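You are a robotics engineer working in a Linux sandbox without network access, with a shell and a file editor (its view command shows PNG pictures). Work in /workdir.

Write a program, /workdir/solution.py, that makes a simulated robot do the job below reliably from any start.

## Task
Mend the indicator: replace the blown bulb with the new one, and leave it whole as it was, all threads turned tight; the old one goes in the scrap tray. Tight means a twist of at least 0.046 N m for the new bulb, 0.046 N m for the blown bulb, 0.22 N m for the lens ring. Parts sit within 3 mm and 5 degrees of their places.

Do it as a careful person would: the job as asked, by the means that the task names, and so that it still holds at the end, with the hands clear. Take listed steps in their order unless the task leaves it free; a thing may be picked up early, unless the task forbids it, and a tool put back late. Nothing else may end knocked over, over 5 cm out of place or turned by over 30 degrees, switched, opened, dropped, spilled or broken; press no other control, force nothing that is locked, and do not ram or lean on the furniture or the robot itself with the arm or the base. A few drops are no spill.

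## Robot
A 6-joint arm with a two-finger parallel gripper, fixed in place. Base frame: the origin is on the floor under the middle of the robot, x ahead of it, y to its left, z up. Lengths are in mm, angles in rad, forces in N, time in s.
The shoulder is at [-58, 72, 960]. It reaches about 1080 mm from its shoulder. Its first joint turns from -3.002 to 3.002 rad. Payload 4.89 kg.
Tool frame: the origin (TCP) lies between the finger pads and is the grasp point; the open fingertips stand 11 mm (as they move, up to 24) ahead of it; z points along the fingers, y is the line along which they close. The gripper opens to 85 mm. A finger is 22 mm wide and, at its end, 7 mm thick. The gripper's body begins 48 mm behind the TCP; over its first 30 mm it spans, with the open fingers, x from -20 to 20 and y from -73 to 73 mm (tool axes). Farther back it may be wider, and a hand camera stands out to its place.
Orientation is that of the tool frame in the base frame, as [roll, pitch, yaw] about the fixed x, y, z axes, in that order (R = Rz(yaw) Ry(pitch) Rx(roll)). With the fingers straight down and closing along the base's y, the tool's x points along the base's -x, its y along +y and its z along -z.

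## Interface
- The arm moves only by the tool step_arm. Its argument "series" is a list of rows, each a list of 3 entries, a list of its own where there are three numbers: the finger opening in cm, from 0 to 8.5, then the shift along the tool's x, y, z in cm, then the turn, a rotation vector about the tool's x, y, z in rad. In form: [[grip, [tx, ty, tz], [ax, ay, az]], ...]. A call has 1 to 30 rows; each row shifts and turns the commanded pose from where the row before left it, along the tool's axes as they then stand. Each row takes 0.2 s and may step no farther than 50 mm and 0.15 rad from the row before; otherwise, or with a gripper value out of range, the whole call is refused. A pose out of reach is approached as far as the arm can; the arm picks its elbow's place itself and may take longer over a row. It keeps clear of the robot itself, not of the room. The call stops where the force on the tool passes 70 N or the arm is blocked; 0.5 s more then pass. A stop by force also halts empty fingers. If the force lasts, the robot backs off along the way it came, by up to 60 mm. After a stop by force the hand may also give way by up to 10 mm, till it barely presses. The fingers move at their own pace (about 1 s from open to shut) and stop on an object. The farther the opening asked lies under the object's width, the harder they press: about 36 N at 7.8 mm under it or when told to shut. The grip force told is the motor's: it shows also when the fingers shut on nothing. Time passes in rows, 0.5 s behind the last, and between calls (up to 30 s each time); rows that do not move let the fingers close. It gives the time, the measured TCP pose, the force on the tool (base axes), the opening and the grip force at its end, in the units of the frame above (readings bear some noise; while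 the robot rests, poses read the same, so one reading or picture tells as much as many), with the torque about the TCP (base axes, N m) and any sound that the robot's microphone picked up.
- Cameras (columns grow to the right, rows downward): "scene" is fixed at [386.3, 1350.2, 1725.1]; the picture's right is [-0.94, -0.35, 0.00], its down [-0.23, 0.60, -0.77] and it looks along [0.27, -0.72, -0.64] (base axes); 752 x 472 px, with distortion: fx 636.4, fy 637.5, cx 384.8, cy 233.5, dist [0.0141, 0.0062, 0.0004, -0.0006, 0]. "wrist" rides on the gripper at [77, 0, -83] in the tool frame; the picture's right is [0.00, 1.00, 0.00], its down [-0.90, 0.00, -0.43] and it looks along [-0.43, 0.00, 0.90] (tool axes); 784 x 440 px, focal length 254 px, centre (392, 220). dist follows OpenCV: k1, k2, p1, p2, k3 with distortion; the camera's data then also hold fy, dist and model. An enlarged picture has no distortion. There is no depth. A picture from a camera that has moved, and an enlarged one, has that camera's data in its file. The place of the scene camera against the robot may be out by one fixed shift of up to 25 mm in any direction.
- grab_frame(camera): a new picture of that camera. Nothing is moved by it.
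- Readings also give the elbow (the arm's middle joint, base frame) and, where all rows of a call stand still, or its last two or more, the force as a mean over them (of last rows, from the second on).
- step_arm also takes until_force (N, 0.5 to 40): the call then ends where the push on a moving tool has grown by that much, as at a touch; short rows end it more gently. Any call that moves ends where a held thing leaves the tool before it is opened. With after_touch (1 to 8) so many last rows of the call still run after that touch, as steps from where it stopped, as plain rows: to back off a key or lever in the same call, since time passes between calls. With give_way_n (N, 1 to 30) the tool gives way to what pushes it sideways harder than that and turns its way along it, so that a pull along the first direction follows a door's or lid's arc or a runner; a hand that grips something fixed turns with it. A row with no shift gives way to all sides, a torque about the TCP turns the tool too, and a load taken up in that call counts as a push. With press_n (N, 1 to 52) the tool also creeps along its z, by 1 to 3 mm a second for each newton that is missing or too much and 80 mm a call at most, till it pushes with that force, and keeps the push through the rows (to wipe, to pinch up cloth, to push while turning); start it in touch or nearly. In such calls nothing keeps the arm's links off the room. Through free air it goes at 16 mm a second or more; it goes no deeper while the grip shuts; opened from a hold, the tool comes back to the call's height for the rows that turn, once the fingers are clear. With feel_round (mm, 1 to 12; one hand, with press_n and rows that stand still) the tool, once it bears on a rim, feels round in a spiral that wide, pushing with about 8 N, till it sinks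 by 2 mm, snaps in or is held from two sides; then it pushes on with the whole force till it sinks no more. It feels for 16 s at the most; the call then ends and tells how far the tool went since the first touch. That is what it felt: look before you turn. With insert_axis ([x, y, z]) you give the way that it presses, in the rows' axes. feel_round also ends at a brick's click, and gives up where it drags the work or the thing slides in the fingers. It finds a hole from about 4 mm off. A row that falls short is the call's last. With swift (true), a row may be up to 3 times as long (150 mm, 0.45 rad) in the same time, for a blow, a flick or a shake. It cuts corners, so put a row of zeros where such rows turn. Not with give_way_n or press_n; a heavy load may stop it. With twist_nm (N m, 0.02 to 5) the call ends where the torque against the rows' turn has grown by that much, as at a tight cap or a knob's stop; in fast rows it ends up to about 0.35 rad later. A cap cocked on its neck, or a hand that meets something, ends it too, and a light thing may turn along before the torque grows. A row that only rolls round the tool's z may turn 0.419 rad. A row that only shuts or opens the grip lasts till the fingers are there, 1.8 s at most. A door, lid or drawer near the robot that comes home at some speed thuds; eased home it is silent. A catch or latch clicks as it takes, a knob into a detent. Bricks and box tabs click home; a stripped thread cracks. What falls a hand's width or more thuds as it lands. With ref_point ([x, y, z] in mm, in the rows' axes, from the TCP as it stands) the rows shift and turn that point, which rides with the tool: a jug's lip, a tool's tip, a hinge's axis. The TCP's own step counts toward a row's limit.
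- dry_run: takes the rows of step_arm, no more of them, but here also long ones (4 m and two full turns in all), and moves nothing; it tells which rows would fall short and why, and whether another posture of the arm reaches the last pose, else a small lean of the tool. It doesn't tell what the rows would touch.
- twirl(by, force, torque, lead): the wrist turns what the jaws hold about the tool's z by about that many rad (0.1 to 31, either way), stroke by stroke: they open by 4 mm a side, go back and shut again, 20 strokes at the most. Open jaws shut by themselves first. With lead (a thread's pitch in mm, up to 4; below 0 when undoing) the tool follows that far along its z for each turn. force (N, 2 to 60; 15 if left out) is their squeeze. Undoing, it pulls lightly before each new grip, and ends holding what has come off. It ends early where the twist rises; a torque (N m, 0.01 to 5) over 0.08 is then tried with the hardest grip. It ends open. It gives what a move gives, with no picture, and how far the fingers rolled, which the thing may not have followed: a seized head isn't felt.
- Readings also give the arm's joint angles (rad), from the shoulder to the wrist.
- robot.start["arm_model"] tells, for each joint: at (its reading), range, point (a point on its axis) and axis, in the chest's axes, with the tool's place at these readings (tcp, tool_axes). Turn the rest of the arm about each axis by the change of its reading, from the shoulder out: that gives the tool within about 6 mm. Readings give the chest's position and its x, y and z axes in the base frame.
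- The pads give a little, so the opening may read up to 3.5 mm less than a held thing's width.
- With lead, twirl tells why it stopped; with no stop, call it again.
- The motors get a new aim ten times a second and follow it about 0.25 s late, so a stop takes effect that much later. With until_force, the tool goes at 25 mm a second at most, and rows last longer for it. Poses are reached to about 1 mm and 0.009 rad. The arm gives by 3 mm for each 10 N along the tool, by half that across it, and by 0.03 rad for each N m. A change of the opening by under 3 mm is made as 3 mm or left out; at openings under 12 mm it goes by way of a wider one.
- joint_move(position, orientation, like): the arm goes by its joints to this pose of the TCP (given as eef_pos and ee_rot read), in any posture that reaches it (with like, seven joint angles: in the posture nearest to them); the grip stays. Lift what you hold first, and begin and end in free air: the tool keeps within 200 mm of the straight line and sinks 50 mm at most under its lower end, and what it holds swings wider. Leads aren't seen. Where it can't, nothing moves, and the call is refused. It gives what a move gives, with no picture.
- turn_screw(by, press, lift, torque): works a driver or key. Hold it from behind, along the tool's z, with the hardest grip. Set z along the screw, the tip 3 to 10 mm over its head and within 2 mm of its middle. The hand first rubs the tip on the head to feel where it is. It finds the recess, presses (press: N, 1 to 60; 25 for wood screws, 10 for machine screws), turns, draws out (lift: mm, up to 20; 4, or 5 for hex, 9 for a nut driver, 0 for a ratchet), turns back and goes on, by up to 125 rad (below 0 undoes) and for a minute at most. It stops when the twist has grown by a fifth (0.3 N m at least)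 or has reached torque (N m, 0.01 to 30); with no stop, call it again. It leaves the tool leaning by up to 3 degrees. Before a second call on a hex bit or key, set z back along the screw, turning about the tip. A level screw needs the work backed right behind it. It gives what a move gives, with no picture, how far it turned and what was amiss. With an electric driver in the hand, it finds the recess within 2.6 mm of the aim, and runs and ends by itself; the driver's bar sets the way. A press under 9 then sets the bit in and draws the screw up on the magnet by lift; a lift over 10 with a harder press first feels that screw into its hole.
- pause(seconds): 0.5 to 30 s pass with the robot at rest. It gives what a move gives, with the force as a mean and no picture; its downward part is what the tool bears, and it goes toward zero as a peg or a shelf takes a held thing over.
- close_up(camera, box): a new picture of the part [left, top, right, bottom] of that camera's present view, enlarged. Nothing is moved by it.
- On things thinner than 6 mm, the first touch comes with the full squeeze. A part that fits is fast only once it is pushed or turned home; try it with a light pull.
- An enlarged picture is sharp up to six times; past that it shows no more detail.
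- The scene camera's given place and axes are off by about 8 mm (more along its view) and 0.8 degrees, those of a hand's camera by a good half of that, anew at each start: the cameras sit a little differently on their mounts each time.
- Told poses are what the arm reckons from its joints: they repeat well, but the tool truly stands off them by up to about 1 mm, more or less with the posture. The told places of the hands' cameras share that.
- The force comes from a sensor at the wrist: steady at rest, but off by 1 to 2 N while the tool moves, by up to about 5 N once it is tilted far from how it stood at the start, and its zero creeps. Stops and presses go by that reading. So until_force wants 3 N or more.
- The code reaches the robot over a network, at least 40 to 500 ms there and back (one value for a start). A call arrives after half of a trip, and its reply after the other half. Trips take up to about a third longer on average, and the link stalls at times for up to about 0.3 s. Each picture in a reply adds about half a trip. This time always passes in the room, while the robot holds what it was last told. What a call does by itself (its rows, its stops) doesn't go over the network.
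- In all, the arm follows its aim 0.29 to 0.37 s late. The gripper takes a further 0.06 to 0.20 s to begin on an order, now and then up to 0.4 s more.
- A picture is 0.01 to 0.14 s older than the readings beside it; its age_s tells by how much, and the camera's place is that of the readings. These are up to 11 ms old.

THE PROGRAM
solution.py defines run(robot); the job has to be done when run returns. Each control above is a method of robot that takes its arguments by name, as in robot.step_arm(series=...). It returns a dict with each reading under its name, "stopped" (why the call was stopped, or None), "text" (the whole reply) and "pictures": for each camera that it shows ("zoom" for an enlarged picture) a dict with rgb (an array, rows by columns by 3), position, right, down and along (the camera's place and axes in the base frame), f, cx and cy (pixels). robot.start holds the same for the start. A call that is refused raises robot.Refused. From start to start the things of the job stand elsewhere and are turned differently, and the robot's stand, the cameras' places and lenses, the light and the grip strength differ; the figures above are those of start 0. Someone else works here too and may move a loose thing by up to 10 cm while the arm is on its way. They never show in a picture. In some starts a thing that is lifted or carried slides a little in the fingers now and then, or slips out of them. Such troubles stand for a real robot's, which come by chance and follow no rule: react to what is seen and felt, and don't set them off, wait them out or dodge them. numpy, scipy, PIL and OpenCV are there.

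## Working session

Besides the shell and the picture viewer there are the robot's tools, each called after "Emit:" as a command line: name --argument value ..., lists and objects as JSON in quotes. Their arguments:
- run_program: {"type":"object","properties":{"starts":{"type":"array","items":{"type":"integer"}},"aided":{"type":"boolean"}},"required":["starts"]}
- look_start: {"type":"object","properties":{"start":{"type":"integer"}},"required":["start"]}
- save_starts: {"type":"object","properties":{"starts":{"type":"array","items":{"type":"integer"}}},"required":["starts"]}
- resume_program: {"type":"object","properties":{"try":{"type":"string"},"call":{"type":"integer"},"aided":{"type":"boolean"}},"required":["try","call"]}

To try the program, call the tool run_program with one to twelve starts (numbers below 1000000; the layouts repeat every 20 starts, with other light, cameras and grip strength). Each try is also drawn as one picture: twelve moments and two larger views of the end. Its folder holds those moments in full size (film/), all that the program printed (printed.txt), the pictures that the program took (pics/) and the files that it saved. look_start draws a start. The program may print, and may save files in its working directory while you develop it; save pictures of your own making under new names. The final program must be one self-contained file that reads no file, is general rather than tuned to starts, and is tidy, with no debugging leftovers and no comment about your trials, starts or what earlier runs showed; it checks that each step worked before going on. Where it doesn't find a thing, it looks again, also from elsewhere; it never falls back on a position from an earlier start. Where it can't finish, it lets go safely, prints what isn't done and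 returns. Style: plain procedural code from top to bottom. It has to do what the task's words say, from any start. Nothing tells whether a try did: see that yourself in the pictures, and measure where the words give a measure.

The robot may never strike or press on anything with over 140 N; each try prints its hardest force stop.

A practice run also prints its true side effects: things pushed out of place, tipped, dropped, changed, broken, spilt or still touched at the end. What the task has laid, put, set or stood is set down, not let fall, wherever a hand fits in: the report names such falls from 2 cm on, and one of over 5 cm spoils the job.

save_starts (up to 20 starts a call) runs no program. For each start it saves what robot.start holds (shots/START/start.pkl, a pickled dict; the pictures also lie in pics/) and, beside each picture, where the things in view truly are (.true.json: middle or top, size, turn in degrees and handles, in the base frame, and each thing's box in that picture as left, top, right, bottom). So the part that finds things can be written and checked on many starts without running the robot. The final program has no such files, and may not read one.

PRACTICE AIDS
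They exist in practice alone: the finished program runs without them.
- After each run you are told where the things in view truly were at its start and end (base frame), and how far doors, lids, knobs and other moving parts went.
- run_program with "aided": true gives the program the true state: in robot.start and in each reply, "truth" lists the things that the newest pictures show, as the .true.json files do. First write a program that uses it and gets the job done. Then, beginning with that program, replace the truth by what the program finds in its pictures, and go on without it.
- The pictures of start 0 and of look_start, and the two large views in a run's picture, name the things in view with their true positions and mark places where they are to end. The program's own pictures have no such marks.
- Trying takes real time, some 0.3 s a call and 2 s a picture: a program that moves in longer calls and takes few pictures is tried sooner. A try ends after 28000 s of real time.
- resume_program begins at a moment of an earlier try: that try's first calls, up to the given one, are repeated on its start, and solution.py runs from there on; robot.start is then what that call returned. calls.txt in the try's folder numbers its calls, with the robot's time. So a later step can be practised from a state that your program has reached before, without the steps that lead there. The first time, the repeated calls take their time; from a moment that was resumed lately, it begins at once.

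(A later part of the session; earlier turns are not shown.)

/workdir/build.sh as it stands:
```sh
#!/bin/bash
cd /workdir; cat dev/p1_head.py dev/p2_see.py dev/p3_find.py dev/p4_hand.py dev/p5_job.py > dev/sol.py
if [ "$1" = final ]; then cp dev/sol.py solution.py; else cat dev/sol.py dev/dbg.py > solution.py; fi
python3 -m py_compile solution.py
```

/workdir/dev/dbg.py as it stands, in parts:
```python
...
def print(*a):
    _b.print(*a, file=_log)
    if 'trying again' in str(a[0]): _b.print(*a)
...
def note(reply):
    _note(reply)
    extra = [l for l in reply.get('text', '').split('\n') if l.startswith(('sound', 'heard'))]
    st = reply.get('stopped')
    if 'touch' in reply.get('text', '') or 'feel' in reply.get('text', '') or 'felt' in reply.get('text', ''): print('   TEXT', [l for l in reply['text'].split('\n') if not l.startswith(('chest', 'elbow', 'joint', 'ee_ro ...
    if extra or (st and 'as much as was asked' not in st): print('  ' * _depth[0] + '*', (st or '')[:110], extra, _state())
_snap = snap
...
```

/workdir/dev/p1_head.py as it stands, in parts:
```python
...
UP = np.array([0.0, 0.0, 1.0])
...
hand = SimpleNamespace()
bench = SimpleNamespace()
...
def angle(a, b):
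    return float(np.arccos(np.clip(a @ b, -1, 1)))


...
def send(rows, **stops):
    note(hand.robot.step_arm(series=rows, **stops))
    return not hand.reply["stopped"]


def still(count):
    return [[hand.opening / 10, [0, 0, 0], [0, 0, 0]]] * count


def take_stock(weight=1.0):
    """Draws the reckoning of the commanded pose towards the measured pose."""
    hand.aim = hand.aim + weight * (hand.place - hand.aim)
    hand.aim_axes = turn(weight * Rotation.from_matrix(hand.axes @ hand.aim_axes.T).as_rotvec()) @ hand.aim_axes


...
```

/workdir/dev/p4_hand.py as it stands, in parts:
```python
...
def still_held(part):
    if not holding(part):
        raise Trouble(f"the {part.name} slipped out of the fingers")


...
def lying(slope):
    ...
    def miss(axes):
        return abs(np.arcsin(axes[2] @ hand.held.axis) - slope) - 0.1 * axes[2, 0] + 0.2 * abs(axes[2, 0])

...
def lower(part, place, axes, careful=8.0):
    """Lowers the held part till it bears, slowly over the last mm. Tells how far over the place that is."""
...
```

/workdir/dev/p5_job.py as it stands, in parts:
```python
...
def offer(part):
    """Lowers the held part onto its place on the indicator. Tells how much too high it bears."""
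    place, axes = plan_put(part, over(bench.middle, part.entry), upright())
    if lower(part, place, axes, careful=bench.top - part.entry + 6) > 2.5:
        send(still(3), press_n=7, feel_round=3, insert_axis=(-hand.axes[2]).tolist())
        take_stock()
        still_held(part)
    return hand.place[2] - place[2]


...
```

Emit:
run_program --starts '[1,12]' --aided true

```text
start 1: the program ran to its end; ended at 649 s after 277 calls; force stops 0; side effects: none; picture: runs/021_start1/film.png
truly, at the start (base frame, mm): indicator lens middle [650.0, 400.0, 802.0], turned -90.0 degrees; new bulb middle [619.0, 494.0, 751.0], turned -126.0 degrees; lens ring middle [650.0, 400.0, 787.0], turned -90.0 degrees; scrap tray top [670.0, 160.0, 744.0], turned -90.0 degrees
truly, at the end (base frame, mm): indicator lens middle [650.0, 399.0, 802.0], turned -75.0 degrees; lens ring middle [650.0, 400.0, 787.0], turned -139.0 degrees; blown bulb middle [662.0, 152.0, 755.0], turned -19.0 degrees; scrap tray top [670.0, 160.0, 744.0], turned -90.0 degrees; spare holder middle [660.0, 590.0, 754.0], turned -90.0 degrees; leaflet middle [903.0, 320.0, 873.0], turned -95.0 degrees; scrap tray middle [670.0, 160.0, 757.0], turned -90.0 degrees
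the ring does not go over the lens; trying again
solution.py:864: RuntimeWarning: invalid value encountered in arcsin
  slope = np.arcsin(hand.axes[2] @ hand.held.axis)

start 12: the program ran to its end; ended at 703 s after 256 calls; force stops 0; side effects: none; picture: runs/021_start12/film.png
truly, at the start (base frame, mm): indicator lens middle [650.0, 350.0, 802.0], turned -90.0 degrees; new bulb middle [579.0, 402.0, 756.0], turned -153.0 degrees; lens ring middle [650.0, 350.0, 787.0], turned -90.0 degrees; scrap tray top [670.0, 110.0, 744.0], turned -90.0 degrees
truly, at the end (base frame, mm): indicator lens middle [650.0, 350.0, 802.0], turned -84.0 degrees; lens ring middle [650.0, 350.0, 787.0], turned -137.0 degrees; blown bulb middle [665.0, 117.0, 754.0], turned -131.0 degrees; scrap tray top [670.0, 110.0, 744.0], turned -90.0 degrees; spare holder middle [660.0, 540.0, 754.0], turned -90.0 degrees; leaflet middle [893.0, 464.0, 873.0], turned -107.0 degrees; scrap tray middle [670.0, 110.0, 757.0], turned -90.0 degrees
the lens ring is no longer where it was seen; trying again
solution.py:864: RuntimeWarning: invalid value encountered in arcsin
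  slope = np.arcsin(hand.axes[2] @ hand.held.axis)
```

```bash
cd /workdir; for d in runs/021*; do sed -n '/> fit_new_bulb/,$p' $d/log.txt | grep -E "TEXT|lower|offer|seated|screw_t|again|\*|let_go" | cut -c1-330 | head -24; done
```

```text
  lower new bulb [495.5 546.4 763.5] -> -0.25 #105 @[495.7 546.6 763.3] t247 w47.9 F[-0.3  0.   0.9] T0.02
  let_go #105 @[495.7 546.6 763.3] t247 w47.9 F[-0.3  0.   0.9] T0.02
  lower new bulb [639.2 392.8 812.2] -> 16.11 #131 @[638.8 392.9 828.3] t302 w24.5 F[-0.3 -0.2 -0.2] T0.09
   TEXT ['eef_pos: [636.6, 393.8, 813.1]', 'mean force: [-1.3, 0.08, 4.15]', 'the tool went since the first touch: [-2.0, 1.4, -15.3]', 'stopped in row 3: it sank and bears again, or is held from two sides; the commanded pose is now the measured one']
  * stopped in row 3: it sank and bears again, or is held from two sides; the commanded pose is now the measured o [] #132 @[636.6 393.8 813.1] t307 w24.5 F[ 0.1 -1.   0.4] T0.19
  offer new bulb -> 0.91 #132 @[636.6 393.8 813.1] t307 w24.5 F[ 0.1 -1.   0.4] T0.19
  let_go #132 @[636.6 393.8 813.1] t307 w24.5 F[ 0.1 -1.   0.4] T0.19
  > screw_tight new bulb
    * stopped in row 22: the torque grew by the amount asked; the commanded pose is now the measured one [] #142 @[651.  399.7 813.7] t329 w24.5 F[1.7 1.2 0.7] T-0.01
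    let_go #146 @[651.1 399.7 813.7] t335 w24.5 F[ 0.1 -0.5  0.7] T0.31
  screw_tight -> 0.26 #148 @[650.7 399.7 855.1] t338 w33.9 F[-0.2  0.4 -0.5] T-0.01
  lower lens [652.3 398.2 816.3] -> 5.78 #170 @[652.9 398.1 822.1] t388 w42.7 F[-0.4 -0.1  0.4] T0.02
   TEXT ['eef_pos: [650.8, 399.3, 816.1]', 'mean force: [-1.71, -0.1, 5.95]', 'the tool went since the first touch: [-1.9, 0.9, -6.0]', 'stopped in row 3: it sank and bears again, or is held from two sides; the commanded pose is now the measured one']
  * stopped in row 3: it sank and bears again, or is held from two sides; the commanded pose is now the measured o [] #171 @[650.8 399.3 816.1] t392 w42.7 F[-0.5  0.3  1.4] T0.01
  offer lens -> -0.22 #171 @[650.8 399.3 816.1] t392 w42.7 F[-0.5  0.3  1.4] T0.01
  let_go #171 @[650.8 399.3 816.1] t392 w42.7 F[-0.5  0.3  1.4] T0.01
   seated? P([651.  399.2 781.4] [0.006 0.019 1.   ] q0.95) [ 0.7 -0.5 -0.9]
  lower lens ring [652.  398.2 804.9] -> 21.06 #201 @[651.3 398.4 826. ] t457 w59.1 F[-0.3  0.8  0.8] T0.01
   TEXT ['eef_pos: [650.7, 398.9, 820.1]', 'mean force: [-1.86, 0.4, 5.79]', 'the tool went since the first touch: [-0.6, 0.4, -5.7]', 'stopped in row 3: it sank and bears again, or is held from two sides; the commanded pose is now the measured one']
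  * stopped in row 3: it sank and bears again, or is held from two sides; the commanded pose is now the measured o [] #202 @[650.7 398.9 820.1] t461 w59.1 F[-1.3  0.3  1.9] T0.00
  offer lens ring -> 15.16 #202 @[650.7 398.9 820.1] t461 w59.1 F[-1.3  0.3  1.9] T0.00
the ring does not go over the lens; trying again
  lower lens ring [520.3 399.6 762.5] -> 5.88 #207 @[520.9 399.6 768.4] t474 w59.1 F[-0.5  0.7  1.2] T0.03
  let_go #207 @[520.9 399.6 768.4] t474 w59.1 F[-0.5  0.7  1.2] T0.03
  lower new bulb [512.2 502.1 765.2] -> 0.21 #105 @[512.5 502.3 765.4] t294 w25.7 F[0.3 0.6 1.3] T0.00
  let_go #105 @[512.5 502.3 765.4] t294 w25.7 F[0.3 0.6 1.3] T0.00
  lower new bulb [640.3 346.1 812.4] -> 16.43 #130 @[639.9 346.  828.8] t354 w24.4 F[-0.4  1.5  2.2] T-0.04
   TEXT ['eef_pos: [638.3, 347.8, 813.1]', 'mean force: [-1.34, 1.63, 5.23]', 'the tool went since the first touch: [-1.5, 1.8, -15.6]', 'stopped in row 3: it sank and bears again, or is held from two sides; the commanded pose is now the measured one']
  * stopped in row 3: it sank and bears again, or is held from two sides; the commanded pose is now the measured o [] #131 @[638.3 347.8 813.1] t358 w24.4 F[0.3 0.9 1.8] T0.02
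  offer new bulb -> 0.73 #131 @[638.3 347.8 813.1] t358 w24.4 F[0.3 0.9 1.8] T0.02
  let_go #131 @[638.3 347.8 813.1] t358 w24.4 F[0.3 0.9 1.8] T0.02
  > screw_tight new bulb
    * stopped in row 22: the torque grew by the amount asked; the commanded pose is now the measured one [] #140 @[650.4 350.8 812.7] t383 w24.4 F[1.  0.9 1. ] T-0.04
    let_go #144 @[650.4 350.8 812.7] t390 w24.4 F[0.7 0.2 0.9] T0.11
  screw_tight -> 0.25 #146 @[649.4 350.9 854.7] t394 w34.0 F[ 0.6 -0.1  0.1] T-0.01
  lower lens [652.5 349.1 815.3] -> 6.10 #168 @[652.9 349.  821.4] t451 w42.9 F[0.8 0.  0.6] T0.01
   TEXT ['eef_pos: [650.7, 350.4, 815.0]', 'mean force: [-0.58, 0.44, 6.25]', 'the tool went since the first touch: [-2.4, 1.2, -6.1]', 'stopped in row 3: it sank and bears again, or is held from two sides; the commanded pose is now the measured one']
  * stopped in row 3: it sank and bears again, or is held from two sides; the commanded pose is now the measured o [] #169 @[650.7 350.4 815. ] t456 w42.9 F[0.7 0.8 1.3] T0.01
  offer lens -> -0.30 #169 @[650.7 350.4 815. ] t456 w42.9 F[0.7 0.8 1.3] T0.01
  let_go #169 @[650.7 350.4 815. ] t456 w42.9 F[0.7 0.8 1.3] T0.01
   seated? P([650.4 349.9 781. ] [0.002 0.017 1.   ] q0.92) [-0.1 -0.7 -0.7]
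the lens ring is no longer where it was seen; trying again
  let_go #190 @[520.4 331.  810.6] t507 w69.3 F[0.8 0.3 0.4] T0.01
  let_go #197 @[650.2 350.7 803.8] t523 w52.1 F[0.1 2.6 0.7] T0.02
  lower lens ring [652.9 349.1 804.2] -> 21.95 #219 @[652.7 349.6 826.2] t579 w59.1 F[0.6 0.6 0.1] T0.01
   TEXT ['eef_pos: [650.1, 350.7, 804.2]', 'mean force: [0.23, 0.36, 5.19]', 'the tool went since the first touch: [-2.3, 0.9, -21.2]', 'stopped in row 3: it sank and bears again, or is held from two sides; the commanded pose is now the measured one']
  * stopped in row 3: it sank and bears again, or is held from two sides; the commanded pose is now the measured o [] #220 @[650.1 350.7 804.2] t589 w59.1 F[ 1.5 -0.3  1.3] T-0.03
  offer lens ring -> -0.05 #220 @[650.1 350.7 804.2] t589 w59.1 F[ 1.5 -0.3  1.3] T-0.03
```

```bash
cd /workdir; sed -n '/> fit_ring/,$p' runs/021_start12/log.txt | grep -E "locate|check|truth" | cut -c1-150; grep -h "check" runs/02[01]*/log.txt runs/019*/log.txt | awk '{print $3}' | sort | uniq -c | head -20
python3 - <<'E'
s=open('dev/p5_job.py').read()
s=s.replace('''    if lower(part, place, axes, careful=bench.top - part.entry + 6) > 2.5:
        send(still(3), press_n=7, feel_round=3, insert_axis=(-hand.axes[2]).tolist())
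        take_stock()
        still_held(part)
    return hand.place[2] - place[2]
''','''    high, before = lower(part, place, axes, careful=bench.top - part.entry + 6), np.inf
    while 2.5 < high < before - 2:
        send(still(3), press_n=7, feel_round=3, insert_axis=(-hand.axes[2]).tolist())
        take_stock()
        still_held(part)
        high, before = hand.place[2] - place[2], high
    return high
''')
s=s.replace("slope = np.arcsin(hand.axes[2] @ hand.held.axis)","slope = np.pi / 2 - angle(hand.axes @ hand.held.axis, UP)")
open('dev/p5_job.py','w').write(s)
s=open('dev/p4_hand.py').read()
s=s.replace("abs(np.arcsin(axes[2] @ hand.held.axis) - slope)","abs(np.pi / 2 - angle(axes @ hand.held.axis, UP) - slope)")
open('dev/p4_hand.py','w').write(s)
s=open('dev/dbg.py').read()
a=s.index("    if 'touch' in reply"); b=s.index("    if extra or")
s=s[:a]+s[b:]
open('dev/dbg.py','w').write(s)
E
./build.sh
```

```text
  locate lens ring -> P([520.1 331.  739.5] [0. 0. 1.]) #187 @[519.7 331.4 855.6] t500 w85.1 F[0.9 0.5 0.4] T0.00
     truth lens ring err [ 0.1  1.  -0.5] tilt 0.0 vs 0
  check #190 q0.00
  locate lens ring -> P([529.3 421.1 739.8] [0. 0. 1.]) #208 @[530.4 421.2 855.9] t548 w84.8 F[ 1.  -0.4  0.3] T-0.01
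     truth lens ring err [ 0.3  1.1 -0.2] tilt 0.0 vs 0
  check #211 q0.99
      2 q0.00
      1 q0.86
      1 q0.87
      1 q0.92
      3 q0.94
      4 q0.95
      7 q0.96
     10 q0.97
      7 q0.98
     33 q0.99
```

Emit:
run_program --starts '[102,104,108,110,111,114,115,119]' --aided true

```text
start 102: the program ran to its end; ended at 523 s after 211 calls; force stops 0; side effects: none; picture: runs/022_start102/film.png
truly, at the start (base frame, mm): indicator lens middle [750.0, 350.0, 802.0], turned -90.0 degrees; new bulb middle [644.0, 376.0, 750.0], turned 25.0 degrees; lens ring middle [750.0, 350.0, 787.0], turned -90.0 degrees; scrap tray top [770.0, 110.0, 744.0], turned -90.0 degrees
truly, at the end (base frame, mm): indicator lens middle [750.0, 350.0, 802.0], turned -104.0 degrees; lens ring middle [750.0, 350.0, 787.0], turned -127.0 degrees; blown bulb middle [772.0, 111.0, 754.0], turned -127.0 degrees; scrap tray top [770.0, 110.0, 744.0], turned -90.0 degrees; spare holder middle [760.0, 540.0, 754.0], turned -90.0 degrees; scrap tray middle [770.0, 110.0, 757.0], turned -90.0 degrees; leaflet middle [1056.0, 362.0, 873.0], turned -87.0 degrees

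start 104: the program ran to its end; ended at 554 s after 231 calls; force stops 0; side effects: none; picture: runs/022_start104/film.png
truly, at the start (base frame, mm): indicator lens middle [700.0, 450.0, 802.0], turned -90.0 degrees; new bulb middle [603.0, 571.0, 751.0], turned 175.0 degrees; lens ring middle [700.0, 450.0, 787.0], turned -90.0 degrees; scrap tray top [720.0, 210.0, 744.0], turned -90.0 degrees
truly, at the end (base frame, mm): indicator lens middle [700.0, 450.0, 802.0], turned -90.0 degrees; lens ring middle [700.0, 450.0, 787.0], turned -119.0 degrees; blown bulb middle [717.0, 217.0, 755.0], turned -139.0 degrees; scrap tray top [720.0, 210.0, 744.0], turned -90.0 degrees; spare holder middle [710.0, 640.0, 754.0], turned -90.0 degrees; leaflet middle [952.0, 376.0, 873.0], turned -72.0 degrees; scrap tray middle [720.0, 210.0, 757.0], turned -90.0 degrees
the lens ring is no longer where it was seen; trying again

start 108: the program ran to its end; ended at 501 s after 208 calls; force stops 0; side effects: none; picture: runs/022_start108/film.png
truly, at the start (base frame, mm): indicator lens middle [650.0, 300.0, 802.0], turned -90.0 degrees; new bulb middle [568.0, 402.0, 751.0], turned 14.0 degrees; lens ring middle [650.0, 300.0, 787.0], turned -90.0 degrees; scrap tray top [670.0, 60.0, 744.0], turned -90.0 degrees; scrap tray middle [670.0, 60.0, 757.0], turned -90.0 degrees
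truly, at the end (base frame, mm): indicator lens middle [650.0, 301.0, 802.0], turned -89.0 degrees; lens ring middle [650.0, 300.0, 787.0], turned -114.0 degrees; blown bulb middle [667.0, 60.0, 755.0], turned -108.0 degrees; scrap tray top [670.0, 60.0, 744.0], turned -90.0 degrees; spare holder middle [660.0, 490.0, 754.0], turned -90.0 degrees; leaflet middle [931.0, 295.0, 873.0], turned -75.0 degrees; scrap tray middle [670.0, 60.0, 757.0], turned -90.0 degrees

start 110: the program ran to its end; ended at 482 s after 209 calls; force stops 0; side effects: none; picture: runs/022_start110/film.png
truly, at the start (base frame, mm): indicator lens middle [750.0, 300.0, 802.0], turned -90.0 degrees; new bulb middle [683.0, 422.0, 751.0], turned 173.0 degrees; lens ring middle [750.0, 300.0, 787.0], turned -90.0 degrees; scrap tray top [770.0, 60.0, 744.0], turned -90.0 degrees
truly, at the end (base frame, mm): indicator lens middle [750.0, 300.0, 802.0], turned -60.0 degrees; lens ring middle [750.0, 300.0, 787.0], turned -107.0 degrees; blown bulb middle [769.0, 65.0, 754.0], turned -141.0 degrees; scrap tray top [770.0, 60.0, 744.0], turned -90.0 degrees; leaflet middle [980.0, 360.0, 873.0], turned -93.0 degrees; spare holder middle [760.0, 490.0, 754.0], turned -90.0 degrees; scrap tray middle [770.0, 60.0, 757.0], turned -90.0 degrees

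start 111: the program ran to its end; ended at 504 s after 211 calls; force stops 0; side effects: none; picture: runs/022_start111/film.png
truly, at the start (base frame, mm): indicator lens middle [700.0, 400.0, 802.0], turned -90.0 degrees; new bulb middle [627.0, 587.0, 751.0], turned 131.0 degrees; lens ring middle [700.0, 400.0, 787.0], turned -90.0 degrees; scrap tray top [720.0, 160.0, 744.0], turned -90.0 degrees
truly, at the end (base frame, mm): indicator lens middle [700.0, 400.0, 802.0], turned -105.0 degrees; lens ring middle [700.0, 400.0, 787.0], turned -108.0 degrees; blown bulb middle [713.0, 162.0, 755.0], turned -121.0 degrees; scrap tray top [720.0, 160.0, 744.0], turned -90.0 degrees; spare holder middle [710.0, 590.0, 754.0], turned -90.0 degrees; scrap tray middle [720.0, 160.0, 757.0], turned -90.0 degrees; leaflet middle [997.0, 289.0, 873.0], turned -80.0 degrees

start 114: the program ran to its end; ended at 529 s after 207 calls; force stops 0; side effects: none; picture: runs/022_start114/film.png
truly, at the start (base frame, mm): indicator lens middle [650.0, 450.0, 802.0], turned -90.0 degrees; new bulb middle [588.0, 560.0, 751.0], turned 89.0 degrees; lens ring middle [650.0, 450.0, 787.0], turned -90.0 degrees; scrap tray top [670.0, 210.0, 744.0], turned -90.0 degrees
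truly, at the end (base frame, mm): indicator lens middle [650.0, 450.0, 802.0], turned -105.0 degrees; lens ring middle [650.0, 450.0, 787.0], turned -134.0 degrees; blown bulb middle [664.0, 217.0, 755.0], turned -130.0 degrees; scrap tray top [670.0, 210.0, 744.0], turned -90.0 degrees; leaflet middle [869.0, 522.0, 873.0], turned -81.0 degrees; spare holder middle [660.0, 640.0, 754.0], turned -90.0 degrees; scrap tray middle [670.0, 210.0, 757.0], turned -90.0 degrees

start 115: the program ran to its end; ended at 592 s after 243 calls; force stops 0; side effects: none; picture: runs/022_start115/film.png
truly, at the start (base frame, mm): indicator lens middle [700.0, 300.0, 802.0], turned -90.0 degrees; new bulb middle [656.0, 570.0, 751.0], turned -84.0 degrees; lens ring middle [700.0, 300.0, 787.0], turned -90.0 degrees; scrap tray top [720.0, 60.0, 744.0], turned -90.0 degrees; spare holder middle [710.0, 490.0, 754.0], turned -90.0 degrees
truly, at the end (base frame, mm): indicator lens middle [701.0, 300.0, 802.0], turned -105.0 degrees; lens ring middle [700.0, 300.0, 787.0], turned -122.0 degrees; blown bulb middle [719.0, 66.0, 754.0], turned -137.0 degrees; scrap tray top [720.0, 60.0, 744.0], turned -90.0 degrees; spare holder middle [710.0, 490.0, 754.0], turned -90.0 degrees; leaflet middle [944.0, 416.0, 873.0], turned -99.0 degrees; scrap tray middle [720.0, 60.0, 757.0], turned -90.0 degrees

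start 119: the program ran to its end; ended at 529 s after 207 calls; force stops 0; side effects: none; picture: runs/022_start119/film.png
truly, at the start (base frame, mm): indicator lens middle [700.0, 300.0, 802.0], turned -90.0 degrees; new bulb middle [632.0, 378.0, 750.0], turned 98.0 degrees; lens ring middle [700.0, 300.0, 787.0], turned -90.0 degrees; scrap tray top [720.0, 60.0, 744.0], turned -90.0 degrees
truly, at the end (base frame, mm): indicator lens middle [700.0, 300.0, 802.0], turned -90.0 degrees; lens ring middle [700.0, 300.0, 787.0], turned -108.0 degrees; blown bulb middle [716.0, 68.0, 754.0], turned -137.0 degrees; scrap tray top [720.0, 60.0, 744.0], turned -90.0 degrees; spare holder middle [710.0, 490.0, 754.0], turned -90.0 degrees; leaflet middle [970.0, 304.0, 873.0], turned -97.0 degrees; scrap tray middle [720.0, 60.0, 757.0], turned -90.0 degrees
```

```bash
cd /workdir; cat > dev/sm.py <<'E'
import sys, re, glob
for d in sorted(sum((glob.glob(f'runs/{a}*') for a in sys.argv[1:]), [])):
    L = open(d + '/log.txt').read().split('\n'); out = []; last = ''
    for l in L:
        s = l.strip()
        nm = lambda x: {'new bulb': 'N', 'blown bulb': 'B', 'lens': 'L', 'lens ring': 'R'}[x]
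        if m := re.match(r'lower (new bulb|blown bulb|lens ring|lens) \[.*?\] -> (\S+)', s): out.append('%s%+.0f' % (nm(m[1]), float(m[2])))
        elif m := re.match(r'offer .* -> (\S+)', s): out[-1] += '>%.0f' % float(m[1])
        elif m := re.match(r'let_go .* T(\S+)', s): last = m[1]
        elif m := re.match(r'screw_tight -> (\S+)', s): out.append('[%st %s]' % (m[1], last))
        elif 'trying again' in s or s.startswith('TROUBLE') or 'Traceback' in s: out.append('<<' + s.replace('; trying again', '') + '>>')
        elif m := re.match(r'seated\? .* q(\S+)\) (.*)', s): out.append('seat' + m[1])
        elif m := re.match(r'inspect .* q(\S+)', s): out.append('i' + m[1])
        elif s.startswith('*') and 'torque grew' not in s and 'it sank' not in s: out.append('{' + re.sub(r'stopped in row \d+: |; the commanded.*?(?= \[)| #.*', '', s[2:])[:70] + '}')
    print(d[5:], ' '.join(out))
E
python3 dev/sm.py 022
```

```text
022_start102 R+1 L+6 B-1 i0.93 N+1>1 [0.26t 0.26] L+0>0 seat0.91 R+0>0 [2.01t 0.36]
022_start104 R-0 L-0 B-2 i0.99 N+1>1 [0.25t 0.27] L+0>0 seat0.92 <<the lens ring is no longer where it was seen>> R+0>0 [2.01t 0.38]
022_start108 R+0 L-0 B-2 i0.99 N+14>1 [0.25t 0.26] L+0>0 seat0.88 R+0>0 [2.01t 0.33]
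022_start110 R+0 L-0 B+0 i0.96 N+14>1 [0.25t 0.16] L-0>-0 seat0.92 R+0>0 [2.01t 0.69]
022_start111 R-2 L-0 B-1 i0.99 N+14>1 [0.26t 0.34] L-0>-0 seat0.94 R+3>3 [2.01t 0.45]
022_start114 R-0 L+0 B-0 i0.99 N+1>1 [0.25t 0.24] L+0>0 seat0.94 R-0>-0 [2.03t 0.49]
022_start115 R+0 L-0 B-1 i0.99 N-0 i0.99 N+1>1 [0.25t 0.22] L-0>-0 seat0.93 R+0>0 [2.01t 0.61]
022_start119 R+0 L+0 B-0 i0.93 N+1>1 [0.25t 0.36] L-0>-0 seat0.93 R+0>0 [2.01t 0.35]
```

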